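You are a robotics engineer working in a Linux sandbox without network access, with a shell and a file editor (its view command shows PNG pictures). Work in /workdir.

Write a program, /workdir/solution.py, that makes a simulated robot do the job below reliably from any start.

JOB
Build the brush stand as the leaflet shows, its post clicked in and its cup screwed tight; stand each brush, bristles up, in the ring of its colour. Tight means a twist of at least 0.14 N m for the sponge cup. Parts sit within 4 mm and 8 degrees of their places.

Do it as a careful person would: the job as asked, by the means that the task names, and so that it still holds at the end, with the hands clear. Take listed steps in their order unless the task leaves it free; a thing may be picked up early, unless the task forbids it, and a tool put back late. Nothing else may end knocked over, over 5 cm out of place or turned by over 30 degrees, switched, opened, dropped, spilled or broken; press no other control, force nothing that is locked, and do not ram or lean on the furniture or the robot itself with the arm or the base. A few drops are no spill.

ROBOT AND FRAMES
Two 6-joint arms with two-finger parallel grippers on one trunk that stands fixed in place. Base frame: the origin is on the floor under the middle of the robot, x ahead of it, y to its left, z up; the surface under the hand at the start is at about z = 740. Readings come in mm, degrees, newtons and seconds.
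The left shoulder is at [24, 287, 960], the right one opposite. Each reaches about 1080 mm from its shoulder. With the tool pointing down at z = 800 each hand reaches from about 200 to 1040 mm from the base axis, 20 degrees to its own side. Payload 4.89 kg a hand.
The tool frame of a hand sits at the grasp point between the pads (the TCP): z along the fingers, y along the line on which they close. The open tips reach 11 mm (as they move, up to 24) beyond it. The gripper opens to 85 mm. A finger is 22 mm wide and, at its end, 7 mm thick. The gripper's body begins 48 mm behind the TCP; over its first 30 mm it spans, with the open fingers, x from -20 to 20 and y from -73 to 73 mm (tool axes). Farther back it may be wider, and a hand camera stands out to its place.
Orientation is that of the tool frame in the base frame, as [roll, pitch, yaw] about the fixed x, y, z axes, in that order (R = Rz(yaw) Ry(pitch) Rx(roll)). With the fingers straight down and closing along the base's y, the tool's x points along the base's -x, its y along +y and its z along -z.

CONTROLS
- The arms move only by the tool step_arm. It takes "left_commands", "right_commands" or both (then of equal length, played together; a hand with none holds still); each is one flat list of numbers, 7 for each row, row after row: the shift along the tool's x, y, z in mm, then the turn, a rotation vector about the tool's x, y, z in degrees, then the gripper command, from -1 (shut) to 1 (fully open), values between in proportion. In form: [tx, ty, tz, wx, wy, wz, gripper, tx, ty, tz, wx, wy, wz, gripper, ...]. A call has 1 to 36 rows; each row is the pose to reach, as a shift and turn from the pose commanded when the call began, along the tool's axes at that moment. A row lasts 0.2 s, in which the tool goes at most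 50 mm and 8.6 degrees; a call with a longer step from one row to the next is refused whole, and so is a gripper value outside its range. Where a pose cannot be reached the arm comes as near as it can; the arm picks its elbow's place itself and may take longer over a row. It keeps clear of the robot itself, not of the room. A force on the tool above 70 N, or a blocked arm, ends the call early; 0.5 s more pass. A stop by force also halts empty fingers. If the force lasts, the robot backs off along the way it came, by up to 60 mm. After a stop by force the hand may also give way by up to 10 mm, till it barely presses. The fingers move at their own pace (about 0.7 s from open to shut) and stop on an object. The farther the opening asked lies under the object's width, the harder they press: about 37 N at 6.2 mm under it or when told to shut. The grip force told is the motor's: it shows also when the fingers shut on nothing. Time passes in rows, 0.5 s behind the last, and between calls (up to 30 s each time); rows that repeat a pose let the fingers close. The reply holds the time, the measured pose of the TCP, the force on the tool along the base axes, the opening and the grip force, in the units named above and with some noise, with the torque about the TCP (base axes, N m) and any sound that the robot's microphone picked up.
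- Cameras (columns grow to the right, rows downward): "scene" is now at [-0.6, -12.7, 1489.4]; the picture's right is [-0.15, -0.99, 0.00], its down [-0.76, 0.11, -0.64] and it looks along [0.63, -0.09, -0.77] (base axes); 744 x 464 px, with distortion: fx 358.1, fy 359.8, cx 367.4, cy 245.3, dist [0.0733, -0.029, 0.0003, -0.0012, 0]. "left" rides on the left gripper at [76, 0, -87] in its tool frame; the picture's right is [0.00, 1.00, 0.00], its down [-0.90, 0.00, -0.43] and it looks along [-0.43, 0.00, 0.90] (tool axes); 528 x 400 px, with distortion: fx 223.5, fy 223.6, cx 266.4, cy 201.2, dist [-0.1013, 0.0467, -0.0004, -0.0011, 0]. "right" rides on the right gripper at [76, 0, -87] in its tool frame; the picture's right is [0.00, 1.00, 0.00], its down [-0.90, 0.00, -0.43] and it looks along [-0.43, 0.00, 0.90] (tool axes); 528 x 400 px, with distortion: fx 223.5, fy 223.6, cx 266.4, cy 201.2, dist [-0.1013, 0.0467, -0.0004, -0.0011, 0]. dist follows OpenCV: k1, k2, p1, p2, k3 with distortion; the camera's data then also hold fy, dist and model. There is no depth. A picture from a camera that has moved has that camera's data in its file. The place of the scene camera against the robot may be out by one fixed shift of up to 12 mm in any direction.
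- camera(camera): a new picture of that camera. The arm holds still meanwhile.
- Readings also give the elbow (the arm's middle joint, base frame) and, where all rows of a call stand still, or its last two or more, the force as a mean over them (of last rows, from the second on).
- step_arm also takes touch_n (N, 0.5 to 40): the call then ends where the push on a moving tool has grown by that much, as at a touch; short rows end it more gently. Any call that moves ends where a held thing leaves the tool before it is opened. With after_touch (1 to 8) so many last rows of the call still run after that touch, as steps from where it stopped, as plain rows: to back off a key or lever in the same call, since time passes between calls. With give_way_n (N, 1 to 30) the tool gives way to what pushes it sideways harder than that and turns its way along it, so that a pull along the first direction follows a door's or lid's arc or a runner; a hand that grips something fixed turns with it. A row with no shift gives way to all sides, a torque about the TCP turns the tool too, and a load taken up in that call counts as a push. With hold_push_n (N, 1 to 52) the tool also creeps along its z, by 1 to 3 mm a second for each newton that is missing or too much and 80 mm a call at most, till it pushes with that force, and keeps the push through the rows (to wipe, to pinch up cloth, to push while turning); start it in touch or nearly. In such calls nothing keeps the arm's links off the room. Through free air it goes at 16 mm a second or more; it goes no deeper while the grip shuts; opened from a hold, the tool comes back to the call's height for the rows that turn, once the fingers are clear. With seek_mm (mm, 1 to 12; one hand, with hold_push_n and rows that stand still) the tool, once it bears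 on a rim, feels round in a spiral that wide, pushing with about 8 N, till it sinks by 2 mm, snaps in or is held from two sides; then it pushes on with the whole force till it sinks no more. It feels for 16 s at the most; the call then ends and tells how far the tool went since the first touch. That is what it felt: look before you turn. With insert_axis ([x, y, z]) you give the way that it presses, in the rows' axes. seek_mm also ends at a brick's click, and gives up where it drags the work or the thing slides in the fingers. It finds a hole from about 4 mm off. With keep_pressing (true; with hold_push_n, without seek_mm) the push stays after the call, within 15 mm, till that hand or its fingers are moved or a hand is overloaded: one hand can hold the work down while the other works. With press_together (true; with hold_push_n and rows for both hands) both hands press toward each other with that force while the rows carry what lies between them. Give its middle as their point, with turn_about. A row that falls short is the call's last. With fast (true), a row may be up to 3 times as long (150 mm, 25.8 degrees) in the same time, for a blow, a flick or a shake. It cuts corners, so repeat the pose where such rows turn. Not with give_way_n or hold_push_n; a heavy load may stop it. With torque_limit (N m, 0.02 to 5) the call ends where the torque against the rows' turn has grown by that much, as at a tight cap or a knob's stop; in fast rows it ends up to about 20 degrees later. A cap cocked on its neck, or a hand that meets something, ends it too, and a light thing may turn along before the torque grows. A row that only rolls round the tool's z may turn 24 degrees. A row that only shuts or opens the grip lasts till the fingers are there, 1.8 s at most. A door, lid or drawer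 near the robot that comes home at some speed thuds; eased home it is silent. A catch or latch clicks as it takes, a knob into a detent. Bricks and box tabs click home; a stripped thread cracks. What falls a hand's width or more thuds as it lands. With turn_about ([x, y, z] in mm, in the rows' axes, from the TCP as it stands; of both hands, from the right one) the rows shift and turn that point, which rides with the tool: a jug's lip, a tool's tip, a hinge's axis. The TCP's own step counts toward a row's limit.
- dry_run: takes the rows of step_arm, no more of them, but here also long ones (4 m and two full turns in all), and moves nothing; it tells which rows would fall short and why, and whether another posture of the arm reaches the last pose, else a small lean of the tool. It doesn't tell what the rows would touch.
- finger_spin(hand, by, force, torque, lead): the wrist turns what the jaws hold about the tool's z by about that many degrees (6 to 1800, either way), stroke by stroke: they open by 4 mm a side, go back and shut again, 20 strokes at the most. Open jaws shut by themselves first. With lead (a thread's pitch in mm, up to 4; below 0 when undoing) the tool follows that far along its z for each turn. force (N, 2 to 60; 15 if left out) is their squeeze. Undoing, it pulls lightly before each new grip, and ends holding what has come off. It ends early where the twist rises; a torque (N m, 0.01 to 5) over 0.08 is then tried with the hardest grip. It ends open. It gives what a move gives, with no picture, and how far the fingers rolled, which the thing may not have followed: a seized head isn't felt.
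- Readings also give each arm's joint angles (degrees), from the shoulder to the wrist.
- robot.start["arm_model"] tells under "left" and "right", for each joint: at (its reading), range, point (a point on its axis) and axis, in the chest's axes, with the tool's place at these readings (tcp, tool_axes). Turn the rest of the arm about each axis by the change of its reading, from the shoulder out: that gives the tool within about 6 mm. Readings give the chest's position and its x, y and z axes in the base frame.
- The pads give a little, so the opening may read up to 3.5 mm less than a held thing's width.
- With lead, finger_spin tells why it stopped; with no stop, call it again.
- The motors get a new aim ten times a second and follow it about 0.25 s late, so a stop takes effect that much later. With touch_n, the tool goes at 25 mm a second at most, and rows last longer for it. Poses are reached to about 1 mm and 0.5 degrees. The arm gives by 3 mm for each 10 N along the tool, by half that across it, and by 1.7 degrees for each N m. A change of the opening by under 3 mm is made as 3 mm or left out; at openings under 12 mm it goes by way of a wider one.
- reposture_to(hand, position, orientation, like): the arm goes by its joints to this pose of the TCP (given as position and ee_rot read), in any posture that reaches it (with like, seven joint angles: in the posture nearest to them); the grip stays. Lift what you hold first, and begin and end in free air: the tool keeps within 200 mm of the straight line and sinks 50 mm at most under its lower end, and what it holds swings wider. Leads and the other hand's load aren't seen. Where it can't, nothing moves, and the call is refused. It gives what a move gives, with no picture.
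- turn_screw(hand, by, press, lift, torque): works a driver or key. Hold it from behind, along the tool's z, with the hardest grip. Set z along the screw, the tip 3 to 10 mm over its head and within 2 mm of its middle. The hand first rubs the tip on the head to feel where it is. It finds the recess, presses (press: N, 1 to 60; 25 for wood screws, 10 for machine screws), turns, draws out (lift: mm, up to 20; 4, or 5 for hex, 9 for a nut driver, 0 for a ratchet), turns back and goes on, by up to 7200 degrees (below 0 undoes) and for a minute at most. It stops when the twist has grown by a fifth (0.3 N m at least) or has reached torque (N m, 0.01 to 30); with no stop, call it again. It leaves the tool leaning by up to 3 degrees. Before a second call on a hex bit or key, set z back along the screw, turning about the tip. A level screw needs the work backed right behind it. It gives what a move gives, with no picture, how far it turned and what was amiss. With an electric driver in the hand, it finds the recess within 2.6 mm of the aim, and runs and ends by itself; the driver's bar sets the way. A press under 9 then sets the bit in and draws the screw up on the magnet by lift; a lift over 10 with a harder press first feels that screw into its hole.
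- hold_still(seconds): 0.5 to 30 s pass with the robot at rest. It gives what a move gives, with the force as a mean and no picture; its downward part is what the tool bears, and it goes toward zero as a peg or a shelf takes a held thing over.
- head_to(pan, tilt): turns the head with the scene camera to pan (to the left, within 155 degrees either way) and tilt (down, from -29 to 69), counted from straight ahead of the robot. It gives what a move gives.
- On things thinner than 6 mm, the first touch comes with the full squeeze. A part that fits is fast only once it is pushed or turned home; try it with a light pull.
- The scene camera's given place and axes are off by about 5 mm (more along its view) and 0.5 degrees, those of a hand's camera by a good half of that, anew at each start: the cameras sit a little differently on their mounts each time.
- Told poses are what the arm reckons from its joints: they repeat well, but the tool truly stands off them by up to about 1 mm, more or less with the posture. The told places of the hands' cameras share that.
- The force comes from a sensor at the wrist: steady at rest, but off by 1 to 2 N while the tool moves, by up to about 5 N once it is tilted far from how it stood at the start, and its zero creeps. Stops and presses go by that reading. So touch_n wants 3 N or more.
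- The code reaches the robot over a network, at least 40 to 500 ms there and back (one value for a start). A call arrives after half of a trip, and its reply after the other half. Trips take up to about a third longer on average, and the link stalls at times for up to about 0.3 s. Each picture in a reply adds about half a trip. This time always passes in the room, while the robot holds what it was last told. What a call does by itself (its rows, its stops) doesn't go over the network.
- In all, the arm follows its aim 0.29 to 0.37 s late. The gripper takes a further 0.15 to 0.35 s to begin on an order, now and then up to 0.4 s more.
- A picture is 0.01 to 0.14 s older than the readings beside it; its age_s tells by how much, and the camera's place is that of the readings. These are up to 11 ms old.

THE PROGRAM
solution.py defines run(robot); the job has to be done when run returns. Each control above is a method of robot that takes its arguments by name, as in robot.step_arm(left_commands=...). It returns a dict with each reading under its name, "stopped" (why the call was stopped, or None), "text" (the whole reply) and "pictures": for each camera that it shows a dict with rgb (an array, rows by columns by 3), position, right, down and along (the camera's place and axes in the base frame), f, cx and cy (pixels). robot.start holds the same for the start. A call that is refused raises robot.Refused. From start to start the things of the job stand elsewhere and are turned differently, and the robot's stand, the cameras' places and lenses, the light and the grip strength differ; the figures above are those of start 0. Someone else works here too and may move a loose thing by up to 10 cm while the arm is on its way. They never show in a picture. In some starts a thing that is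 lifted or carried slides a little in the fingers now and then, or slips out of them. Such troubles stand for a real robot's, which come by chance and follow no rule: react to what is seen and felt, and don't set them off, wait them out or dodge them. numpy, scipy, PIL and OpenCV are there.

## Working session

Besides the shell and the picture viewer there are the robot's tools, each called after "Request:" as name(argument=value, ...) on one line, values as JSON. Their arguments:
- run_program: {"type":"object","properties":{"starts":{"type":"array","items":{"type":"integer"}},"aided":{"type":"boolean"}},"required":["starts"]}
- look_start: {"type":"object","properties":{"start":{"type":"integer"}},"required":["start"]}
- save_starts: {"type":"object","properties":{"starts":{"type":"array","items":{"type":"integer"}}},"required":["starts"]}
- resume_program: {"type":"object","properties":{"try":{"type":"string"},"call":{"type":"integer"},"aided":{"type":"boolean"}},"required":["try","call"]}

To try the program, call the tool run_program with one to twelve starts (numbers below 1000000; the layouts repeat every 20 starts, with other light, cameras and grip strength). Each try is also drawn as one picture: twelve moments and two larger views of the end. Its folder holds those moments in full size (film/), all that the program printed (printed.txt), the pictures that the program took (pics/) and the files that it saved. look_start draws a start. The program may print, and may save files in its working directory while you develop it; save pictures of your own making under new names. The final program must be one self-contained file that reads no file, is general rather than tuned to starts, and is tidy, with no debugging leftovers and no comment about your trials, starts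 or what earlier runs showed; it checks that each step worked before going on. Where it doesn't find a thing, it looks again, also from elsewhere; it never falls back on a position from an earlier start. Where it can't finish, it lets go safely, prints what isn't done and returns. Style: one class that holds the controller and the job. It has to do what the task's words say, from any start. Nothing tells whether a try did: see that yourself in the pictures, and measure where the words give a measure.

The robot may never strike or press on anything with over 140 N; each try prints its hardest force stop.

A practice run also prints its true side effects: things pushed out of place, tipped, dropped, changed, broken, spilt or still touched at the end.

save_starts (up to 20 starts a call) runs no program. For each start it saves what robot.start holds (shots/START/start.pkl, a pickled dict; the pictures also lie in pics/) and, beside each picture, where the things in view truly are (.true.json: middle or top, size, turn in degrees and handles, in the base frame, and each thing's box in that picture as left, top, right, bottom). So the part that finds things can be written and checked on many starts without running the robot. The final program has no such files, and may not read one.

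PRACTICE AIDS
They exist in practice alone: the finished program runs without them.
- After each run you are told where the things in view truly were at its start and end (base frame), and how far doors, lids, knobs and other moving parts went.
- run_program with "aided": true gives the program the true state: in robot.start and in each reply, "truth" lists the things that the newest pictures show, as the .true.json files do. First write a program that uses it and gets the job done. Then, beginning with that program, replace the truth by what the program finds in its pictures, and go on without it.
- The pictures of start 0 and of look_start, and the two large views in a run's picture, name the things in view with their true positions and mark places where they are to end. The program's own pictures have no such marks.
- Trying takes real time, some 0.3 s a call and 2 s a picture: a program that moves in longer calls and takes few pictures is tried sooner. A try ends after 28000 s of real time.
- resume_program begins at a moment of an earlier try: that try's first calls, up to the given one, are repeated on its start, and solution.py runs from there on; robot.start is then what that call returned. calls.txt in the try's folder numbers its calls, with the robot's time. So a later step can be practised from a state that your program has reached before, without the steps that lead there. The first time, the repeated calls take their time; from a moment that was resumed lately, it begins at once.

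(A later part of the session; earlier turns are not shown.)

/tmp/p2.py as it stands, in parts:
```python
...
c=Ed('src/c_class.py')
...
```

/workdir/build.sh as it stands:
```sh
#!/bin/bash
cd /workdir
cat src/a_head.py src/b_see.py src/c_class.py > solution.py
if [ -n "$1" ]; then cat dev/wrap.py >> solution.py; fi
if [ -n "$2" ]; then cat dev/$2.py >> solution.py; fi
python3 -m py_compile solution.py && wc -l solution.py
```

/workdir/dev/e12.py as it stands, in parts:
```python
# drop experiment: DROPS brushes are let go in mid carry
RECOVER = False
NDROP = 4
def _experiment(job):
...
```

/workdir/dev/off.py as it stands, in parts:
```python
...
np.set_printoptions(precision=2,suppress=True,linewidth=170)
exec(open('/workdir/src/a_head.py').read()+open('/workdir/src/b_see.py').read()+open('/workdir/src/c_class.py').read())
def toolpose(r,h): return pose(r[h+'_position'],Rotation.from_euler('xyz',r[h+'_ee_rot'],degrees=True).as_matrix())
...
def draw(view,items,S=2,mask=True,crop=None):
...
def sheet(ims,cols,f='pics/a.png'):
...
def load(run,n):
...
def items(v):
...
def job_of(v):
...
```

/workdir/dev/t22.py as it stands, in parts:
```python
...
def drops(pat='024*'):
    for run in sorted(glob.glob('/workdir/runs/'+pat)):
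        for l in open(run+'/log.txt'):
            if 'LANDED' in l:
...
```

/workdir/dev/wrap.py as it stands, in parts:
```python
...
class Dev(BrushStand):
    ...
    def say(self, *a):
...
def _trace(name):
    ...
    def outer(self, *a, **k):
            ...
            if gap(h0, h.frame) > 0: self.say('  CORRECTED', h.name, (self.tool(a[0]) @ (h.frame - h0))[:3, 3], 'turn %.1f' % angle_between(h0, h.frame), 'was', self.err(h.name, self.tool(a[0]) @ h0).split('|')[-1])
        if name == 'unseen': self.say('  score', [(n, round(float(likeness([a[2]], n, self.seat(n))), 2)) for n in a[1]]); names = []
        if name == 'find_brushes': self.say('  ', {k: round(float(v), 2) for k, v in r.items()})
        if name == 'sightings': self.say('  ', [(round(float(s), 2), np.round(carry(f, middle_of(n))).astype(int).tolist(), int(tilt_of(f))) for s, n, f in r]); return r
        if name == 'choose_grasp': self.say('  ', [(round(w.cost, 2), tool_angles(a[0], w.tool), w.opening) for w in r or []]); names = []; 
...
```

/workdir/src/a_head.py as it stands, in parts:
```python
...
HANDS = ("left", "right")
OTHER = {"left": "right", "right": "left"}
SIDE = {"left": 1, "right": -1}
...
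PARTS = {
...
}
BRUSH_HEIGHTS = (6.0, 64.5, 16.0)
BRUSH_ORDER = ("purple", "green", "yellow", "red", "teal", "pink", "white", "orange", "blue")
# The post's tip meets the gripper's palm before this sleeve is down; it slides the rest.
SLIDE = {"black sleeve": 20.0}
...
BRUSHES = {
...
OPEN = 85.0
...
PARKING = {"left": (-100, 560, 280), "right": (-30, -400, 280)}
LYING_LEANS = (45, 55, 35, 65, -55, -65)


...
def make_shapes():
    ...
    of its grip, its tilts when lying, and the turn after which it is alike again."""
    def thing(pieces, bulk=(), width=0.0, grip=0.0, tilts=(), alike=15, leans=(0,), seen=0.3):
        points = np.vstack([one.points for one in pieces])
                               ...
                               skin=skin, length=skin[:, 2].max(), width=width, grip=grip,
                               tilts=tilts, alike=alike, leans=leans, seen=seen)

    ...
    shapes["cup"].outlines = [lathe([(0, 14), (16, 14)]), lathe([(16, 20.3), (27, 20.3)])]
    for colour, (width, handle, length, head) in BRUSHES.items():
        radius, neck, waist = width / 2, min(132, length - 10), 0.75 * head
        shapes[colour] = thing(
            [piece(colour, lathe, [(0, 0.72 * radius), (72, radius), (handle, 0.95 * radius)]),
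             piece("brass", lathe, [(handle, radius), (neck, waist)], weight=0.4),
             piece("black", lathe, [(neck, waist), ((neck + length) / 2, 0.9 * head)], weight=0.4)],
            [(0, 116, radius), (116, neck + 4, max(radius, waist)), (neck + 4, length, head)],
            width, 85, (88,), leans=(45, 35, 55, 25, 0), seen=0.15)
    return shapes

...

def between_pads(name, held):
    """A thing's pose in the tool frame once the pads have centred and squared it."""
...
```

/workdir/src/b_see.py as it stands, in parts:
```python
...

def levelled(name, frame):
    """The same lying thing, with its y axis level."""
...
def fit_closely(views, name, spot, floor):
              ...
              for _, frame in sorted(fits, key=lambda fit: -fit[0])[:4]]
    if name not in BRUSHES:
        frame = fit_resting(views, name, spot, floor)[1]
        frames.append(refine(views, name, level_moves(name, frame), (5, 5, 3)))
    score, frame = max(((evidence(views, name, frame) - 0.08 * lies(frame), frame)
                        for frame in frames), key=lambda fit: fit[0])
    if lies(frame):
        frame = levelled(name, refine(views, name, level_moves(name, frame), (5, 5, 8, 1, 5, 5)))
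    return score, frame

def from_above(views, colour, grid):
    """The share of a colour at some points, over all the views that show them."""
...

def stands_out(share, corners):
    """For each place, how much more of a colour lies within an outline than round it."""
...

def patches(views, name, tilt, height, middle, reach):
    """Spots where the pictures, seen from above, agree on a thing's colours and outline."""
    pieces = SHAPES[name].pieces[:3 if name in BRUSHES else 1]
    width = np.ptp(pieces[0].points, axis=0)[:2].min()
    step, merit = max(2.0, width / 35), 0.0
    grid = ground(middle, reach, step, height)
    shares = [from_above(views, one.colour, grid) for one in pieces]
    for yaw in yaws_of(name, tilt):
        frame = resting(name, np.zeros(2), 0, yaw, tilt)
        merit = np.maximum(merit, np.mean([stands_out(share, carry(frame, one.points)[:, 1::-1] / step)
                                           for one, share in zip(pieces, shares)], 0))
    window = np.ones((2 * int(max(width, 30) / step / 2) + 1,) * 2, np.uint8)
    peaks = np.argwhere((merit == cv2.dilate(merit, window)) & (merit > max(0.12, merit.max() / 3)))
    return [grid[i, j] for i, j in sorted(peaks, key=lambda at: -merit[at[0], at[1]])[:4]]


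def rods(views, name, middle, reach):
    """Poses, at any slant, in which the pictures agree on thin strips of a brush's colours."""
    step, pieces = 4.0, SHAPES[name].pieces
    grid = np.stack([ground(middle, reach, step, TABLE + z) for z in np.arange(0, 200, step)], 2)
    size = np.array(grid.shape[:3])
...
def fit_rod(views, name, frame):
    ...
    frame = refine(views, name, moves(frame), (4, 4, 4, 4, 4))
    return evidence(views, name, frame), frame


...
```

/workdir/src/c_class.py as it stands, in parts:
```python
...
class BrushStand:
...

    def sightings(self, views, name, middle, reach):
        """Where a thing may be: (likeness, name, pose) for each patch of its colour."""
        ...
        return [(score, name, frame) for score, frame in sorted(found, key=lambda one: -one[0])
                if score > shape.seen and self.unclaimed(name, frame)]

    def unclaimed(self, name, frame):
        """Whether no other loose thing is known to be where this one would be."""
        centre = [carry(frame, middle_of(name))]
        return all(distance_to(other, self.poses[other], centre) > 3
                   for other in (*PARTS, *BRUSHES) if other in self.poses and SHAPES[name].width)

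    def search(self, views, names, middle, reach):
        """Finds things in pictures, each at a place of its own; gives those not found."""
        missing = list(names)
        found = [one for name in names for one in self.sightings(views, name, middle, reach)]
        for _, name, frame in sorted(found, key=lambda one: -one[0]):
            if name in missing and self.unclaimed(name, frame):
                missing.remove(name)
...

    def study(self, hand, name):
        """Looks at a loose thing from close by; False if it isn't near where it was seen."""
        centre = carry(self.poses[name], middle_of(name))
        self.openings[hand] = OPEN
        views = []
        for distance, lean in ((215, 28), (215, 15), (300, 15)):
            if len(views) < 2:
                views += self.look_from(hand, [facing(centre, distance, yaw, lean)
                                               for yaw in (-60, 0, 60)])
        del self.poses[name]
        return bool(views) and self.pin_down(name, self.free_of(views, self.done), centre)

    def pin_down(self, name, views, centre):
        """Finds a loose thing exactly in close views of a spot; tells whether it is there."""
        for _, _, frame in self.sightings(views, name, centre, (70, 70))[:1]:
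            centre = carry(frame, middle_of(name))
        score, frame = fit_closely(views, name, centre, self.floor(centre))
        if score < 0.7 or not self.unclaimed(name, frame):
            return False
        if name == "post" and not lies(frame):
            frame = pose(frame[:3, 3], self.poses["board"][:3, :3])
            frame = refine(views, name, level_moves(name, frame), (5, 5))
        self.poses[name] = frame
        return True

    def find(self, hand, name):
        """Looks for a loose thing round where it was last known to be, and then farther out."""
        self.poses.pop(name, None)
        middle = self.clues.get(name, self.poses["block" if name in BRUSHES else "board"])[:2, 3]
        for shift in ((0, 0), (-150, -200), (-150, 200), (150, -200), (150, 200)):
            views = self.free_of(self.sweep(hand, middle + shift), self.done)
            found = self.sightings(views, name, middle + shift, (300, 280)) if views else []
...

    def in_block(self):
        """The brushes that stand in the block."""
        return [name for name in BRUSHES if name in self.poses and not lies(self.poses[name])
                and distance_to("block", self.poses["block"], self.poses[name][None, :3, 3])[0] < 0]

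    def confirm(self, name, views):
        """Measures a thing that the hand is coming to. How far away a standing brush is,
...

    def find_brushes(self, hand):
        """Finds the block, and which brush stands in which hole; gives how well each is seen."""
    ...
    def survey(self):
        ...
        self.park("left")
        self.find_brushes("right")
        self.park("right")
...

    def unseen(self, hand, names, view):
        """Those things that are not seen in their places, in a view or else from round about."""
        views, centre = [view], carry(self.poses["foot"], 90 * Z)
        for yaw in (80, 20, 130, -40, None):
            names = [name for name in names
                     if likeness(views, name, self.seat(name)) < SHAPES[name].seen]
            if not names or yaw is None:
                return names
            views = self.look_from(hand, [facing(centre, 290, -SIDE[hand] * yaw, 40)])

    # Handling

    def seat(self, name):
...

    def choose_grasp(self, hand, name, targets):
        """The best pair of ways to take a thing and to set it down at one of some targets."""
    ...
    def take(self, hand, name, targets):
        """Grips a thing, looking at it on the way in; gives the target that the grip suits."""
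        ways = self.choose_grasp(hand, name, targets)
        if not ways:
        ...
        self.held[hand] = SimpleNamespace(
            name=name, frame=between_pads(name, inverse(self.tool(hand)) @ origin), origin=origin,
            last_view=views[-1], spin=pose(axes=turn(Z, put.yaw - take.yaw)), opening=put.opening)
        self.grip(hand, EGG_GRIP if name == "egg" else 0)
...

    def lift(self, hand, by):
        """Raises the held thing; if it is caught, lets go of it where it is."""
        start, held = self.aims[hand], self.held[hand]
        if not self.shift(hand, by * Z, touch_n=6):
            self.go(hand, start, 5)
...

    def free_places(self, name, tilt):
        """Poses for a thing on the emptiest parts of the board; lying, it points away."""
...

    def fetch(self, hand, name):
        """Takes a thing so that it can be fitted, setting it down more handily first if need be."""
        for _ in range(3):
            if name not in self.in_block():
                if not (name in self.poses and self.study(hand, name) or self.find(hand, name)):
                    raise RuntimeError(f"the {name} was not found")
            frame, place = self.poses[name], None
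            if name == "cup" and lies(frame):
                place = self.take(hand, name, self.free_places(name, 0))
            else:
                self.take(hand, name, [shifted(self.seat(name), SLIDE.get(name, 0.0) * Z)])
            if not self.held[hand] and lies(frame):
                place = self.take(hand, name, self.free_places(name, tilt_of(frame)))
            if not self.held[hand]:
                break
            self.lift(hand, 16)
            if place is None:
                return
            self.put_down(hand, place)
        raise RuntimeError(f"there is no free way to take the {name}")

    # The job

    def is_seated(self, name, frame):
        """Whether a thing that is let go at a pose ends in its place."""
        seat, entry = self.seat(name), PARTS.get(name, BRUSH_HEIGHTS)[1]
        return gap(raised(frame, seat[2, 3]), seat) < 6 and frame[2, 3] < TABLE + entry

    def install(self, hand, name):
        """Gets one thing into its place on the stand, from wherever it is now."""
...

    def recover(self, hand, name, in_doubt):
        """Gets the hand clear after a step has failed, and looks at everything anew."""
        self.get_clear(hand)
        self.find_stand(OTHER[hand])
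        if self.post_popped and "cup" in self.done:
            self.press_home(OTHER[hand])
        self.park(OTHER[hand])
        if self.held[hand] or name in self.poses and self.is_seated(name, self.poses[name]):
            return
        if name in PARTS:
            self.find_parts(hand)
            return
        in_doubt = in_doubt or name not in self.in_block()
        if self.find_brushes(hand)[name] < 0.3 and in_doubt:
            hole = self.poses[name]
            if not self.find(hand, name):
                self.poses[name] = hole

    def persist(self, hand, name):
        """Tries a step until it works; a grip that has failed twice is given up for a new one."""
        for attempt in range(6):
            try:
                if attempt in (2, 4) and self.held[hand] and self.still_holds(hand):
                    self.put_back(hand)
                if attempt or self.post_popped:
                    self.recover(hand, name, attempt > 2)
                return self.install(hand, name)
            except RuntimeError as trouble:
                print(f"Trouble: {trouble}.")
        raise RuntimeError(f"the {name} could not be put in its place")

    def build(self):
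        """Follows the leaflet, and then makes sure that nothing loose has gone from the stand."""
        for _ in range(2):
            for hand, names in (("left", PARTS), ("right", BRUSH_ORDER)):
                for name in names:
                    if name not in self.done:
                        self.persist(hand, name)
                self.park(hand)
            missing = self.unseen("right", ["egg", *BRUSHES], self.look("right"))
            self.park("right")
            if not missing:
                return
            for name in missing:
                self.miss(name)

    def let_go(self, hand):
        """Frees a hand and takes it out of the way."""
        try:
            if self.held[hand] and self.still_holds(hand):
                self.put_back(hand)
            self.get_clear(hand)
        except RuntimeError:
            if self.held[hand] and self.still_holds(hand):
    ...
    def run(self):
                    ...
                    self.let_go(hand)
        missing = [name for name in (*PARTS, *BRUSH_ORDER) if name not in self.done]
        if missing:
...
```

```bash
cd /workdir && cat > /tmp/ed.py <<'EOF'
import sys; sys.path.insert(0,'/workdir/dev')
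from ed import Ed
e=Ed('src/a_head.py')
e.func('grasp_depth','''
def grasp_depth(name, frame, grip, lean):
    """How far beyond the TCP a thing is held, so that the fingers stay off what it rests on."""
    shape = SHAPES[name]
    tool = frame @ pose(grip * Z, tool_axes(0, lean))
    lowest = carry(tool, [(x, 0, tip_depth(shape.width)) for x in (-11, 11)])[:, 2].min()
    floor = carry(frame, shape.points)[:, 2].min()
    return max(15.0 if name in BRUSHES else 10.0, (lowest - floor - 2.0) / min(tool[2, 2], -0.1))
''')
e.save()
EOF
cat > dev/t24.py <<'EOF'
exec(open('/workdir/dev/off.py').read())
D=pickle.load(open('/workdir/dev/drops.pkl','rb'))
def feas(j,name,frame,grips,leans,things):
    shape=SHAPES[name]; g0=shape.grip; out=[]
    for g in grips:
        shape.grip=g
        for lean in leans:
            depth=grasp_depth(name,frame,abs(lean)) if lies(frame) else 15
            for w in ways_to_hold('right',name,frame,range(0,360,15),lean,min(depth,25),things): out.append((round(float(w.cost),2),g,lean,w.yaw))
    shape.grip=g0
    return sorted(out)
def one(c):
    run,name,b,f,s=c; v=load(run,b); j=job_of(v); t0=time.process_time()
    j.poses={k:x for k,x in j.poses.items() if x[2,3]>1}; f=pointing(f[:3,3],f[:3,2]); j.poses[name]=f
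    a=feas(j,name,f,[85],(45,35,55,65,-45,-55,-65),j.poses); t1=time.process_time()
    bb=feas(j,name,f,[20,45,70,95,120],[s*l for l in (35,50,70,90,110,130,145) for s in (1,-1)],j.poses)
    return '%s %-6s t%3.0f e%.1f direct %2d %s | any %3d %s cpu %.0f %.0f'%(run[9:],name,tilt_of(f),s,len(a),a[:1],len(bb),bb[:2],t1-t0,time.process_time()-t1)
v=load('023_start135',len(glob.glob('/workdir/runs/023_start135/v/*'))); D.append(('023_start135','green',len(glob.glob('/workdir/runs/023_start135/v/*')),pointing((547.7,-171.8,745),(.97,.244,.015)),1))
from multiprocessing import Pool
with Pool(2) as p: print(*p.map(one,D),sep='\n')
EOF
time python3 dev/t24.py
```

```text
140 purple t 11 e0.2 direct 47 [(0.28, 85, -55, 0)] | any  77 [(0.08, 95, -50, 330), (0.1, 95, -50, 255)] cpu 1 4
140 yellow t 90 e1.4 direct  0 [] | any   2 [(1.45, 45, 90, 0), (2.64, 45, -90, 180)] cpu 0 3
140 red    t110 e1.3 direct 12 [(0.03, 85, 45, 345)] | any 128 [(0.03, 70, 50, 0), (0.03, 70, 50, 345)] cpu 0 4
140 teal   t  1 e0.5 direct 77 [(0.04, 85, -65, 315)] | any 130 [(0.03, 95, -70, 315), (0.03, 95, -70, 330)] cpu 1 4
142 purple t 56 e0.2 direct  0 [] | any   0 [] cpu 0 3
142 green  t  1 e0.7 direct 18 [(0.06, 85, -55, 300)] | any  47 [(0.05, 120, -35, 315), (0.05, 120, -35, 330)] cpu 1 4
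143 purple t 89 e0.9 direct  0 [] | any  21 [(0.15, 120, 50, 30), (0.15, 120, 70, 30)] cpu 0 3
146 yellow t  2 e0.7 direct  0 [] | any   0 [] cpu 1 3
146 red    t104 e0.2 direct 19 [(0.1, 85, 45, 0)] | any 103 [(0.06, 45, 50, 15), (0.06, 45, 70, 15)] cpu 0 5
146 teal   t 30 e0.4 direct 52 [(0.04, 85, 35, 195)] | any 142 [(0.02, 95, 35, 195), (0.02, 120, -50, 225)] cpu 1 4
146 blue   t 78 e1.4 direct 15 [(0.07, 85, 65, 0)] | any 165 [(0.05, 95, -130, 180), (0.06, 95, -145, 180)] cpu 1 6
147 green  t 89 e1.2 direct  2 [(1.2, 85, -65, 180)] | any   8 [(0.39, 120, -70, 180), (0.41, 120, -90, 180)] cpu 1 4
147 teal   t 83 e1.1 direct  0 [] | any   5 [(0.5, 45, -50, 180), (0.52, 45, 50, 0)] cpu 1 5
147 pink   t 84 e1.2 direct  0 [] | any  16 [(0.48, 20, 90, 0), (0.48, 20, 110, 0)] cpu 0 4
147 blue   t 78 e1.4 direct 14 [(0.06, 85, 65, 0)] | any 180 [(0.06, 70, -145, 180), (0.06, 70, -130, 180)] cpu 0 6
151 purple t 89 e1.1 direct  0 [] | any   2 [(0.64, 20, -145, 180), (0.68, 20, 145, 0)] cpu 0 3
151 green  t  1 e0.5 direct 32 [(0.03, 85, -45, 180)] | any  77 [(0.03, 95, -50, 180), (0.03, 95, -50, 195)] cpu 1 5
151 pink   t118 e1.1 direct  5 [(0.25, 85, 55, 345)] | any  84 [(0.12, 95, 50, 345), (0.12, 95, 70, 345)] cpu 0 4
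151 white  t  1 e0.4 direct 71 [(0.03, 85, 45, 120)] | any 179 [(0.03, 95, 50, 120), (0.03, 95, 50, 135)] cpu 1 5
152 yellow t 90 e1.4 direct  0 [] | any  14 [(0.07, 120, 70, 315), (0.08, 120, 70, 300)] cpu 0 3
152 red    t 88 e1.3 direct  7 [(0.5, 85, -55, 180)] | any  12 [(0.48, 95, -70, 180), (0.48, 120, -50, 180)] cpu 1 4
152 teal   t 53 e1.2 direct 18 [(0.2, 85, 65, 0)] | any  75 [(0.04, 70, 50, 0), (0.05, 70, 50, 345)] cpu 1 4
152 white  t 89 e0.8 direct  0 [] | any  13 [(0.33, 20, -110, 180), (0.36, 20, -90, 180)] cpu 0 3
156 purple t 26 e1.1 direct 42 [(0.06, 85, 45, 15)] | any 100 [(0.05, 45, 50, 30), (0.05, 70, 50, 30)] cpu 1 4
156 yellow t  0 e1.0 direct  6 [(1.3, 85, 35, 45)] | any  49 [(0.09, 120, 35, 60), (0.11, 120, 35, 75)] cpu 1 5
156 red    t 88 e1.5 direct  2 [(0.48, 85, 65, 0)] | any  43 [(0.46, 95, 90, 0), (0.47, 20, 70, 0)] cpu 0 6
156 teal   t 78 e1.4 direct 37 [(0.03, 85, 45, 285)] | any 171 [(0.03, 70, 35, 300), (0.03, 70, 35, 315)] cpu 1 6
135 green  t 89 e1.0 direct  0 [] | any   2 [(0.4, 120, 70, 0), (1.73, 95, 50, 0)] cpu 0 2
real	1m20.691s
user	2m17.335s
sys	0m0.168s
```

```bash
cd /workdir && cat > dev/t25.py <<'EOF'
exec(open('/workdir/dev/t22.py').read().split("if __name__")[0])
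D={(d[0],d[1]):d for d in pickle.load(open('/workdir/dev/drops.pkl','rb'))}
ims=[]
for run,name,a,b,t,age in drops():
    if (run[9:],name)!=('146','red'): continue
    for n in (b,b-1,b-2):
        v=load(run,n); c=(np.array(t['centre']),70)
        ims.append(draw(v,[(name,D[run,name][3])],S=2.5,mask=False,crop=c))
        v.rgb=np.dstack([colour_map(v,'thin '+k) for k in ('red','brass','black')])*255
        ims.append(draw(v,[],S=2.5,mask=False,crop=c))
sheet(ims[::2]+ims[1::2],3)
EOF
python3 dev/t25.py
```

```text
(no output)
```

View /workdir/pics/a.png

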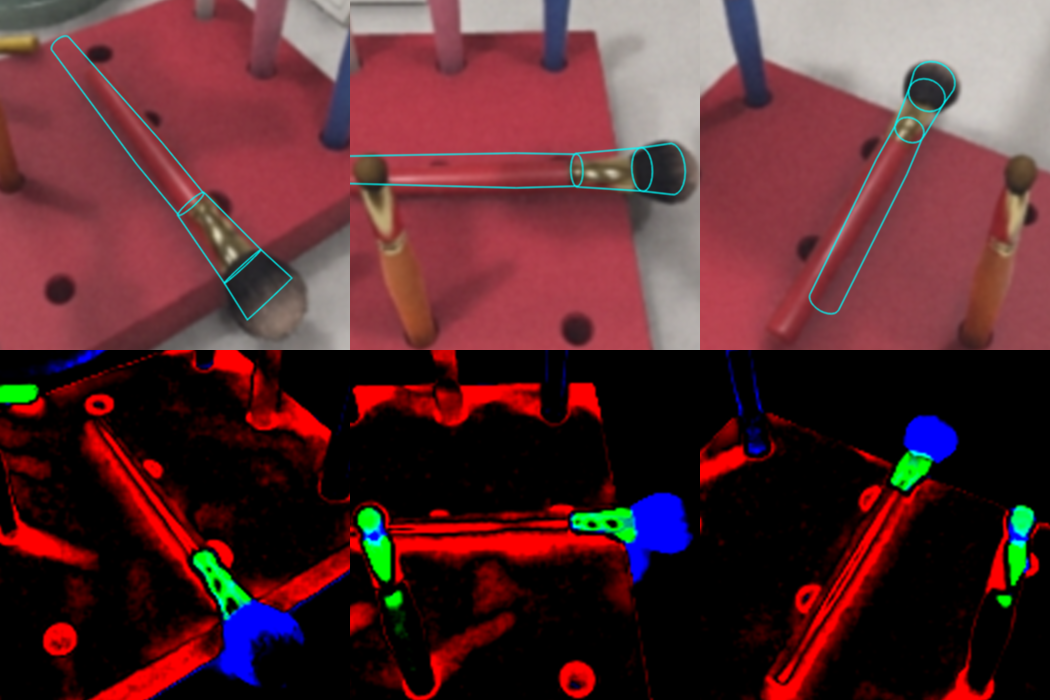

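```bash
cd /workdir && cat > /tmp/ed.py <<'EOF'
import sys; sys.path.insert(0,'/workdir/dev')
from ed import Ed
e=Ed('src/a_head.py')
i=e.c.index('    for colour, (width, handle, length, head) in BRUSHES.items():'); j=e.c.index('    return shapes')
e.c=e.c[:i]+'''    for colour, (width, handle, length, head) in BRUSHES.items():
        radius, neck, waist = width / 2, min(132, length - 10), 0.75 * head
        grip = [(0, 0.72 * radius), (72, radius), (handle, 0.95 * radius)]
        crown = [piece("brass", lathe, [(handle, radius), (neck, waist)], weight=0.4),
                 piece("black", lathe, [(neck, waist), ((neck + length) / 2, 0.9 * head)], weight=0.4)]
        bulk = [(0, 116, radius), (116, neck + 4, max(radius, waist)), (neck + 4, length, head)]
        shapes[colour] = thing([piece(colour, lathe, grip)] + crown, bulk, width, 85, (88,), seen=0.15)
        shapes[colour + " top"] = thing([piece(colour, lathe, grip[1:])] + crown, bulk)
'''+e.c[j:]
e.rep('tilts=(), alike=15, leans=(0,), seen=0.3)','tilts=(), alike=15, seen=0.3)')
e.rep('alike=alike, leans=leans, seen=seen)','alike=alike, seen=seen)')
e.save()
EOF
python3 /tmp/ed.py; cat > dev/t26.py <<'EOF'
exec(open('/workdir/dev/off.py').read())
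def cases(pat):
  for run in sorted(glob.glob('/workdir/runs/'+pat)):
    last=None
    for l in open(run+'/log.txt'):
        if '* view' in l: last=int(l.split()[3])
        if '> unseen right' in l: yield run.split('/')[-1],last,l.count(',')>0
def one(c):
    run,n,final=c; v=load(run,n); j=job_of(v); out=[]
    for name in BRUSHES:
        if name in j.done and not (final or name==j.done[-1]): continue
        S=j.seat(name); out.append((name,name in j.done,final,likeness([v],name,S),likeness([v],name+' top',S),edge_share(v,name+' top',S),run[9:],n))
    return out
from multiprocessing import Pool
with Pool(2) as p: R=sum(p.map(one,list(cases('023*'))),[])
for name in BRUSHES:
    s=name.ljust(7)
    for present,final in ((1,0),(1,1),(0,0)):
        M=np.array([r[3:6] for r in R if r[0]==name and r[1]==present and r[2]==final]).reshape(-1,3)
        if len(M): s+=' | %s %s'%('PFA'[final+2*(1-present)],' '.join(str(np.percentile(M[:,k],(0,50) if present else (50,100)).round(2)) for k in range(3)))
    print(s)
EOF
python3 dev/t26.py
```

```text
purple  | P [0.47 0.5 ] [0.55 0.59] [0.29 0.46] | F [-0.1  -0.03] [-0.12 -0.04] [-0.04  0.  ]
yellow  | P [0.28 0.35] [0.47 0.52] [0.1  0.35] | F [0.19 0.22] [0.18 0.22] [-0.06 -0.  ] | A [0.05 0.09] [0.07 0.12] [-0.09  0.21]
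red     | P [0.39 0.43] [0.45 0.55] [0.14 0.3 ] | F [-0.03 -0.02] [-0.04 -0.02] [-0.14 -0.03] | A [-0.01  0.05] [-0.04  0.05] [-0.03  0.16]
teal    | P [0.33 0.36] [0.44 0.47] [0.42 0.65] | F [0.04 0.05] [0.04 0.06] [0.   0.17] | A [-0.03  0.11] [-0.02  0.04] [-0.06  0.31]
pink    | P [0.39 0.45] [0.51 0.52] [0.29 0.5 ] | F [-0.06 -0.  ] [-0.04  0.02] [-0.08  0.  ] | A [-0.    0.05] [-0.04  0.02] [0.02 0.38]
white   | P [0.29 0.32] [0.37 0.39] [0.11 0.31] | F [-0.16 -0.06] [-0.1  -0.03] [0. 0.] | A [-0.02  0.19] [-0.03  0.19] [-0.01  0.28]
orange  | P [0.31 0.36] [0.49 0.55] [0.23 0.48] | F [0.13 0.23] [0.09 0.27] [-0.06  0.28] | A [-0.03  0.06] [-0.02  0.08] [0.01 0.26]
blue    | P [0.38 0.43] [0.43 0.51] [0.17 0.61] | F [0.2  0.25] [0.16 0.22] [0.34 0.44] | A [-0.01  0.1 ] [-0.02  0.06] [0.05 0.43]
green   | P [0.33 0.36] [0.4  0.45] [0.21 0.44] | F [-0.16 -0.03] [-0.18 -0.05] [-0.06  0.  ] | A [0.08 0.11] [-0.    0.03] [0.05 0.16]
```

```bash
cd /workdir && grep -h -A1 "> choose_grasp right" runs/02[13]*/log.txt | grep array | sed -e 's/.*array(\[ *[-0-9.]*, *\([-0-9.]*\),.*/\1/' | sort | uniq -c; cat > /tmp/ed.py <<'EOF'
import sys; sys.path.insert(0,'/workdir/dev')
from ed import Ed
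e=Ed('src/a_head.py')
e.rep('''shapes[colour + " top"] = thing([piece(colour, lathe, grip[1:])] + crown, bulk)''','''shapes[colour + " top"] = thing([piece(colour, lathe, grip[1:])] + crown, bulk, seen=0.25)''')
e.rep('LYING_LEANS = (45, 55, 35, 65, -55, -65)\n','')
e.func('ways_to_hold','''
def holds_for(name, frame, target):
    """The heights and leans of the grips that may bring a thing to a target, the best first.

    A long thing is stood up only with the camera low, from where that sees its end."""
    grips, leans = [SHAPES[name].grip], [0]
    if lies(target):
        leans = [side * (tilt_of(target) + more) for more in (0, 15, -15, 30) for side in (1, -1)]
        if name in BRUSHES:
            grips = (70, 95, 45, 120, 20)
            leans = [side * lean for lean in (90, 70, 110, 50, 130, 35, 145) for side in (1, -1)]
    elif name in BRUSHES:
        leans = (45, 35, 55, 25, 65)
    elif lies(frame):
        leans = (45, 55, 35, 65) + (() if name == "post" else (-55, -65))
    return [(grip, lean, max(grasp_depth(name, at, grip, lean) for at in (frame, target)))
            for lean in leans for grip in grips]


def ways_to_hold(hand, name, frame, hold, things, any_side):
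    """The free ways for a hand to come to a thing at a pose, and to leave with it or without."""
    (grip, lean, depth), shape, ways = hold, SHAPES[name], []
    others = {other: at for other, at in things.items() if other != name}
    for yaw in range(0, 360, max(15, shape.alike % 360)) if any_side else [180 * (lean < 0)]:
        tool = backed_off(frame @ pose(grip * Z, tool_axes(yaw, lean)), depth)
        wrist = abs(wrap(tool_angles(hand, tool)[0] - heading(hand, tool)))
        if wrist > 160 or tool[2, 2] > -0.3:
            continue
        shut = [shifted(tool, up * Z) for up in (20, 40, 65, 90, 120)]
        apart = [backed_off(tool, by) for by in (0, 20, 40)]
        apart += [shifted(backed_off(tool, READY), up * Z) for up in (0, 30, 60)]
        cost = 0.0005 * wrist + crowding(hand, shut, shape.width, others)
        if cost < np.inf:
            more, opening = min((crowding(hand, apart, opening, {**others, name: frame}), opening)
                                for opening in (shape.width + 12, shape.width + 24))
            if more < np.inf:
                ways.append(SimpleNamespace(cost=cost + more, yaw=yaw, tool=tool, opening=opening,
                                            grasp=inverse(frame) @ tool, grip=grip, in_reach=None))
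    return ways
''')
e.func('between_pads','''
def between_pads(name, held, grip):
    """A thing's pose in the tool frame once the pads have centred and squared it."""
    x, y, z = held[:3, 2]
    axes = turn((-z, 0, x) / np.hypot(x, z), -np.degrees(np.arcsin(y))) @ held[:3, :3]
    if name == "post":
        axes = axes @ turn(Z, -np.degrees(np.arctan(axes[1, 0] / axes[1, 1])))
    return pose(carry(held, grip * Z) * (1, 0, 1) - axes @ (grip * Z), axes)
''')
e.rep('''# The post's tip meets''','''ORDER = (*PARTS, *BRUSH_ORDER)
# The post's tip meets''')
e.save()

e=Ed('src/b_see.py')
e.func('stands_out','')
e.func('patches','''
def patches(views, name, tilt, height, middle, reach):
    """Spots where the pictures, seen from above, agree on a thing's colour and outline."""
    main = SHAPES[name].pieces[0]
    width = np.ptp(main.points, axis=0)[:2].min()
    step, merit = max(2.0, width / 35), 0.0
    grid = ground(middle, reach, step, height)
    share = share_at(views, main.colour, grid)
    for yaw in yaws_of(name, tilt):
        corners = carry(resting(name, np.zeros(2), 0, yaw, tilt), main.points)[:, 1::-1] / step
        half = int(abs(corners).max()) + 7
        inside = np.zeros((2 * half + 1,) * 2, np.float32)
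        cv2.fillConvexPoly(inside, cv2.convexHull((corners + half).round().astype(np.int32)), 1)
        band = cv2.dilate(inside, cv2.getStructuringElement(cv2.MORPH_ELLIPSE, (11, 11))) - inside
        merit = np.maximum(merit, cv2.filter2D(share, -1, inside / inside.sum() - band / band.sum(),
                                               borderType=cv2.BORDER_CONSTANT))
    window = np.ones((2 * int(max(width, 30) / step / 2) + 1,) * 2, np.uint8)
    peaks = np.argwhere((merit == cv2.dilate(merit, window)) & (merit > max(0.12, merit.max() / 3)))
    return [grid[i, j] for i, j in sorted(peaks, key=lambda at: -merit[at[0], at[1]])[:4]]
''')
e.rep('from_above','share_at',2)
e.func('levelled','''
def levelled(frame):
    """The same pose of a round or lying thing, with its y axis level."""
    return pointing(frame[:3, 3], frame[:3, 2])
''')
e.rep('levelled(name, refine(','levelled(refine(')
e.rep('''    if name not in BRUSHES:
        frame = fit_resting(views, name, spot, floor)[1]
        frames.append(refine(views, name, level_moves(name, frame), (5, 5, 3)))
''','''    frame = fit_resting(views, name, spot, floor)[1]
    frames.append(refine(views, name, level_moves(name, frame), (5, 5, 3)))
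''')
e.rep('return evidence(views, name, frame), frame\n','return evidence(views, name, frame), levelled(frame)\n')
e.save()

e=Ed('src/c_class.py')
e.method('sightings','''
    def shown(self, name, frame):
        """What can be seen of a thing at a pose: of a brush in a ring, only its top."""
        on_foot = distance_to("foot", self.poses["foot"], frame[None, :3, 3])[0] < 10
        return name + " top" if name in BRUSHES and on_foot and tilt_of(frame) < 45 else name

    def sightings(self, views, name, middle, reach):
        """Where a thing may be: (score, name, pose) for each patch of its colour."""
        shape, found = SHAPES[name], []
        loose = name in ORDER
        if name in BRUSHES:
            found = [fit_rod(views, self.shown(name, frame), frame)
                     for frame in rods(views, name, middle, reach)]
        else:
            for tilt in (0,) + shape.tilts:
                height = TABLE + ((16 if tilt else 26) if loose else shape.length / 2)
                found += [fit_resting(views, name, spot, self.floor(spot) if loose else TABLE, tilt)
                          for spot in patches(views, name, tilt, height, middle, reach)]
        return [(score, name, frame) for score, frame in sorted(found, key=lambda one: -one[0])
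                if score > 0.3 and self.unclaimed(name, frame)]
''')
e.method('unclaimed','''
    def unclaimed(self, name, frame):
        """Whether no other loose thing is known to be where this one would be."""
        centre = [carry(frame, middle_of(name))]
        return all(distance_to(other, self.poses[other], centre) > 3
                   for other in ORDER if other in self.poses and name in ORDER)

    def clutter(self, name):
        """The things in known places that could be taken for this one."""
        return [other for other in self.done + self.in_block()
                if other != name and (name in PARTS or other != "disc")]
''')
e.method('study','''
    def study(self, hand, name):
        """Looks at a loose thing from close by; False if it isn't near where it was seen."""
        centre = carry(self.poses[name], middle_of(name))
        self.openings[hand] = OPEN
        views, near = [], 260 if name in BRUSHES else 215
        for distance, lean in ((near, 28), (near, 15), (near + 85, 15)):
            if len(views) < 2:
                views += self.look_from(hand, [facing(centre, distance, yaw, lean)
                                               for yaw in (-60, 0, 60)])
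        del self.poses[name]
        return bool(views) and self.pin_down(name, self.free_of(views, self.clutter(name)), centre)
''')
e.method('pin_down','''
    def pin_down(self, name, views, centre):
        """Finds a loose thing exactly in close views of a spot; tells whether it is there."""
        found = self.sightings(views, name, centre, (max(70, SHAPES[name].length),) * 2)
        score, _, frame = found[0] if found else (0, name, pose(centre - middle_of(name)))
        if name in PARTS:
            centre = carry(frame, middle_of(name))
            score, frame = fit_closely(views, name, centre, self.floor(centre))
        if score < 0.6 or not self.unclaimed(name, frame):
            return False
        if name == "post" and not lies(frame):
            frame = pose(frame[:3, 3], self.poses["board"][:3, :3])
            frame = refine(views, name, level_moves(name, frame), (5, 5))
        self.poses[name] = frame
        return True
''')
e.rep('views = self.free_of(self.sweep(hand, middle + shift), self.done)','views = self.free_of(self.sweep(hand, middle + shift), self.clutter(name))')
e.method('in_block','''
    def in_block(self):
        """The brushes that stand in the block's holes."""
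        return [name for name in BRUSHES if name in self.poses and tilt_of(self.poses[name]) < 8
                and distance_to("block", self.poses["block"], carry(self.poses[name], [10 * Z])) < -8]
''')
e.method('find_brushes','''
    def find_brushes(self, hand, names):
        """Finds the block, and in which hole each of these brushes stands."""
        top = carry(self.poses["block"], 60 * Z)
        views = self.look_from(hand, [facing(top, 300, yaw, 25) for yaw in (-20, 35, 80)])
        self.locate("block", views)
        holes = [pose(hole) for hole in carry(self.poses["block"], BLOCK_HOLES)]
        scores = [likeness(views, name, hole) for name in names for hole in holes]
        _, chosen = linear_sum_assignment(-np.reshape(scores, (len(names), len(holes))))
        self.poses.update({name: holes[hole] for name, hole in zip(names, chosen)})
''')
e.rep('self.find_brushes("right")','self.find_brushes("right", list(BRUSHES))')
e.method('unseen','''
    def unseen(self, hand, names, view):
        """Those things that are not seen in their places, in a view or else from round about."""
        views, centre = [view], carry(self.poses["foot"], 90 * Z)
        shown = {name: self.shown(name, self.seat(name)) for name in names}
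        for yaw in (80, 20, 130, -40, None):
            names = [name for name in names
                     if likeness(views, shown[name], self.seat(name)) < SHAPES[shown[name]].seen]
            if not names or yaw is None:
                return names
            views = self.look_from(hand, [facing(centre, 290, -SIDE[hand] * yaw, 40)])
''')
e.method('choose_grasp','''
    def choose_grasp(self, hand, name, frame, targets):
        """The best pair of ways to take a thing and to set it down at one of some targets."""
        shape, frames, pairs = SHAPES[name], [frame], []
        if lies(frame) and not lies(targets[0]) and "sleeve" in name:
            frames.append(frame @ pose(shape.length * Z, turn(X, 180)))
        holds = holds_for(name, frame, targets[0])
        for frame, (rank, hold) in product(frames, enumerate(holds)):
            takes = ways_to_hold(hand, name, frame, hold, self.poses, name in BRUSHES or not lies(frame))
            for order, target in enumerate(targets if takes else []):
                puts = ways_to_hold(hand, name, target, hold, self.poses, not lies(target))
                pairs += [(take.cost + put.cost + 0.2 * rank / len(holds) + 0.04 * order, take, put)
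                          for take in takes for put in puts if (put.yaw - take.yaw) % shape.alike == 0]
        for _, *ways in sorted(pairs, key=lambda pair: pair[0]):
            if all(self.in_reach(hand, way) for way in ways):
                return ways
        return None
''')
e.rep('ways = self.choose_grasp(hand, name, targets)','ways = targets and self.choose_grasp(hand, name, self.poses[name], targets)')
e.rep('''            name=name, frame=between_pads(name, inverse(self.tool(hand)) @ origin), origin=origin,
            last_view=views[-1], spin=pose(axes=turn(Z, put.yaw - take.yaw)), opening=put.opening)''','''            name=name, frame=between_pads(name, inverse(self.tool(hand)) @ origin, take.grip),
            origin=origin, last_view=views[-1], spin=pose(axes=turn(Z, put.yaw - take.yaw)),
            opening=put.opening)''')
e.rep('''    def lift(self, hand, by):''','''    def lift(self, hand, by, along=Z):''')
e.rep('if not self.shift(hand, by * Z, touch_n=6):','if not self.shift(hand, by * along, touch_n=6):')
e.method('free_places','''
    def free_places(self, hand, name, tilt):
        """Poses on the emptiest parts of the board from which a thing is easily fitted."""
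        spots = carry(self.poses["board"], [(x, y, 16) for x in (0, -60, 60) for y in (0, -45, 45)])
        if tilt and SHAPES[name].length > 100:
            spots = spots[:1]
        others = [other for other in ("foot", *ORDER) if other in self.poses and other != name]
        room = np.min([distance_to(other, self.poses[other], spots) for other in others], 0)
        places = [resting(name, spots[index], spots[index, 2], yaw, tilt)
                  for index in np.argsort(-np.minimum(room, 90), kind="stable")[:2]
                  for yaw in ((60, -60, 0, 120, -120, 180) if tilt else (0,))]
        return [place for place in places if self.choose_grasp(hand, name, place, [self.goal(name)])]
''')
e.method('fetch','''
    def fetch(self, hand, name):
        """Takes a thing so that it can be fitted, setting it down more handily first if need be."""
        for _ in range(3):
            if name not in self.in_block():
                if not (name in self.poses and self.study(hand, name) or self.find(hand, name)):
                    raise RuntimeError(f"the {name} was not found")
            frame, place = self.poses[name], None
            if name == "cup" and lies(frame):
                place = self.take(hand, name, self.free_places(hand, name, 0))
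            else:
                self.take(hand, name, [self.goal(name)])
            if not self.held[hand] and (lies(frame) or name in BRUSHES):
                tilt = min(SHAPES[name].tilts, key=lambda one: abs(one - tilt_of(frame)))
                place = self.take(hand, name, self.free_places(hand, name, tilt))
            if not self.held[hand]:
                break
            self.lift(hand, 70 if name in BRUSHES else 16, frame[:3, 2] if tilt_of(frame) < 45 else Z)
            if place is None:
                return
            self.put_down(hand, place)
        raise RuntimeError(f"there is no free way to take the {name}")
''')
e.rep('''    def choose_grasp(''','''    def goal(self, name):
        """Where a thing is let go."""
        return shifted(self.seat(name), SLIDE.get(name, 0.0) * Z)

    def choose_grasp(''')
e.method('is_seated','''
    def is_seated(self, name, frame):
        """Whether a thing that is let go at a pose ends in its place."""
        seat, below = self.seat(name), PARTS[name][1] if name in PARTS else BRUSH_HEIGHTS[2]
        return gap(raised(frame, seat[2, 3]), seat) < 6 and frame[2, 3] < TABLE + below
''')
e.method('recover','''
    def recover(self, hand, name, in_doubt):
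        """Gets the hand clear after a step has failed, and looks at everything anew."""
        self.get_clear(hand)
        self.find_stand(OTHER[hand])
        if self.post_popped and "cup" in self.done:
            self.press_home(OTHER[hand])
        self.park(OTHER[hand])
        if self.held[hand] or name in self.poses and self.is_seated(name, self.poses[name]):
            return
        if name in PARTS:
            self.find_parts(hand)
            return
        if in_doubt and name in self.in_block():
            del self.poses[name]
        self.find_brushes(hand, self.in_block())
        if name not in self.poses and not self.find(hand, name):
            self.find_brushes(hand, self.in_block() + [name])
''')
e.method('persist','''
    def persist(self, hand, name):
        """Tries a step until it works; a grip that has failed twice is given up for a new one."""
        for attempt in range(5):
            try:
                if attempt in (2, 4) and self.held[hand] and self.still_holds(hand):
                    self.put_back(hand)
                if attempt or self.post_popped:
                    self.recover(hand, name, attempt > 2)
                self.park(OTHER[hand])
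                self.install(hand, name)
                return True
            except RuntimeError as trouble:
                print(f"Trouble: {trouble}.")
        self.let_go(hand)
        return False
''')
e.method('build','''
    def build(self):
        """Follows the leaflet, and then makes sure that nothing loose has gone from the stand.

        One brush that neither hand gets at may wait until the others are out of its way."""
        for _ in range(3):
            waiting = False
            for name in ORDER:
                hands = HANDS if name in PARTS else HANDS[::-1]
                if name not in self.done and not any(self.persist(hand, name) for hand in hands):
                    if waiting or name in PARTS:
                        raise RuntimeError(f"the {name} could not be put in its place")
                    waiting = True
            for hand in HANDS:
                self.park(hand)
            loose = [name for name in self.done if name == "egg" or name in BRUSHES]
            for name in self.unseen("right", loose, self.look("right")):
                self.miss(name)
            self.park("right")
            if len(self.done) == len(ORDER):
                return
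''')
e.rep('for name in (*PARTS, *BRUSH_ORDER) if name not in self.done]','for name in ORDER if name not in self.done]')
e.save()
e=Ed('dev/wrap.py')
e.rep('''        if name == 'find_brushes': self.say('  ', {k: round(float(v), 2) for k, v in r.items()})\n''','')
e.rep("likeness([a[2]], n, self.seat(n))","likeness([a[2]], self.shown(n, self.seat(n)), self.seat(n))")
e.save()
EOF
python3 /tmp/ed.py; sed -i 's/^RECOVER = False/RECOVER = True/; s/^NDROP = 4/NDROP = 2/' dev/e12.py; ./build.sh dev e12; python3 - <<'EOF'
exec(open('/workdir/dev/off.py').read())
H=pose((1,2,15),turn(X,3)@turn(Y,140)@turn(Z,33)); B=between_pads('red',H,85); print(H[:3,2],B[:3,2],angle_between(H,B))
H=pose((1,2,15),turn(X,-3)@turn(Y,180)@turn(Z,4)); B=between_pads('post',H,80); print(H[:3,2],B[:3,:3],angle_between(H,B))
for n,t in (('black sleeve',90),('egg',95),('egg',114),('post',90),('red',88)):
    F=resting(n,np.array([500,200]),740,0,t); print(n,np.array(holds_for(n,F,pose((500,0,760))))[:,2], np.array(holds_for(n,F,F))[::(5 if n=='red' else 1),2])
EOF
```

```text
      6 25.
     17 35.
    137 45.
     20 55.
1783 solution.py
[ 0.64  0.04 -0.76] [ 0.64  0.   -0.77] 2.297699208035606
[ 0.   -0.05 -1.  ] [[-1. -0.  0.]
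 [ 0.  1.  0.]
 [-0.  0. -1.]] 4.999634399333269Traceback (most recent call last):
  File "<stdin>", line 5, in <module>
  File "<string>", line 396, in holds_for
  File "<string>", line 396, in <genexpr>
TypeError: grasp_depth() takes 3 positional arguments but 4 were given
```

```bash
cd /workdir && cat > /tmp/ed.py <<'EOF'
import sys; sys.path.insert(0,'/workdir/dev')
from ed import Ed
e=Ed('src/a_head.py')
e.func('grasp_depth','''
def grasp_depth(name, frame, grip, lean):
    """How far beyond the TCP a thing is held, so that the fingers stay off what it rests on."""
    shape = SHAPES[name]
    tool = frame @ pose(grip * Z, tool_axes(0, abs(lean)))
    lowest = carry(tool, [(x, 0, tip_depth(shape.width)) for x in (-11, 11)])[:, 2].min()
    floor = carry(frame, shape.points)[:, 2].min()
    return max(15.0 if name in BRUSHES else 10.0, (lowest - floor - 2.0) / min(tool[2, 2], -0.1))
''')
e.rep('''    return [(grip, lean, max(grasp_depth(name, at, grip, lean) for at in (frame, target)))
''','''    return [(grip, lean, grasp_depth(name, target if lies(target) else frame, grip, lean))
''')
e.save()
EOF
python3 /tmp/ed.py; ./build.sh dev e12; python3 - <<'EOF'
exec(open('/workdir/dev/off.py').read())
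for n,t in (('black sleeve',90),('egg',95),('egg',114),('post',90),('red',88),('green',88),('pink',88)):
    F=resting(n,np.array([500,200]),740,0,t); print(n,np.array(holds_for(n,F,pose((500,0,760))))[:,2], np.array(holds_for(n,F,F))[::(10 if n in BRUSHES else 2),2], carry(F,[(0,0,0),(0,0,85),(0,0,130)])[:,2])
EOF
python3 - <<'EOF'
exec(open('/workdir/dev/t22.py').read().split("if __name__")[0])
for run,name,a,b,t,age in drops():
    if 85<t['tilt']<95: print(name,t['tilt'],t['centre'][2],t['foot_top_z'])
EOF
```

```text
1783 solution.py
black sleeve [18.71 17.63 19.63 16.41 17.63 16.41] [12.47 15.01 15.01 17.04] [753.5 753.5 753.5]
egg [10.   10.11 10.   10.   10.11 10.  ] [10. 10. 10. 10.] [761.07 753.66 749.74]
egg [10.   10.26 10.   11.24 10.26 11.24] [10.   10.   10.   10.81] [768.47 733.9  715.6 ]
post [31.95 29.14 35.84 26.86] [21.99 24.84 24.84 27.95] [744.5 744.5 744.5]
red [24.47 26.59 22.67 29.52 20.99] [17.87 20.71 21.39 24.21 24.98 27.46 28.59] [746.55 749.51 751.08]
green [28.02 30.92 25.77 35.24 23.82] [20.48 23.45 24.2  27.51 28.48 31.79 33.36] [743.96 746.92 748.49]
pink [19.76 20.88 18.56 21.96 17.24] [15.   17.08 17.67 19.84 20.35 21.75 22.28] [749.97 752.93 754.51]
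yellow 89 782.0 [773.0, 790.0]
purple 89 784.0 [764.0, 804.0]
red 91 783.0 [770.0, 796.0]
green 89 746.0 [737.0, 754.0]
pink 87 816.0 [787.0, 844.0]
purple 89 785.0 [766.0, 805.0]
yellow 89 782.0 [775.0, 788.0]
red 88 750.0 [729.0, 771.0]
white 89 748.0 [732.0, 764.0]
red 88 749.0 [732.0, 766.0]
```

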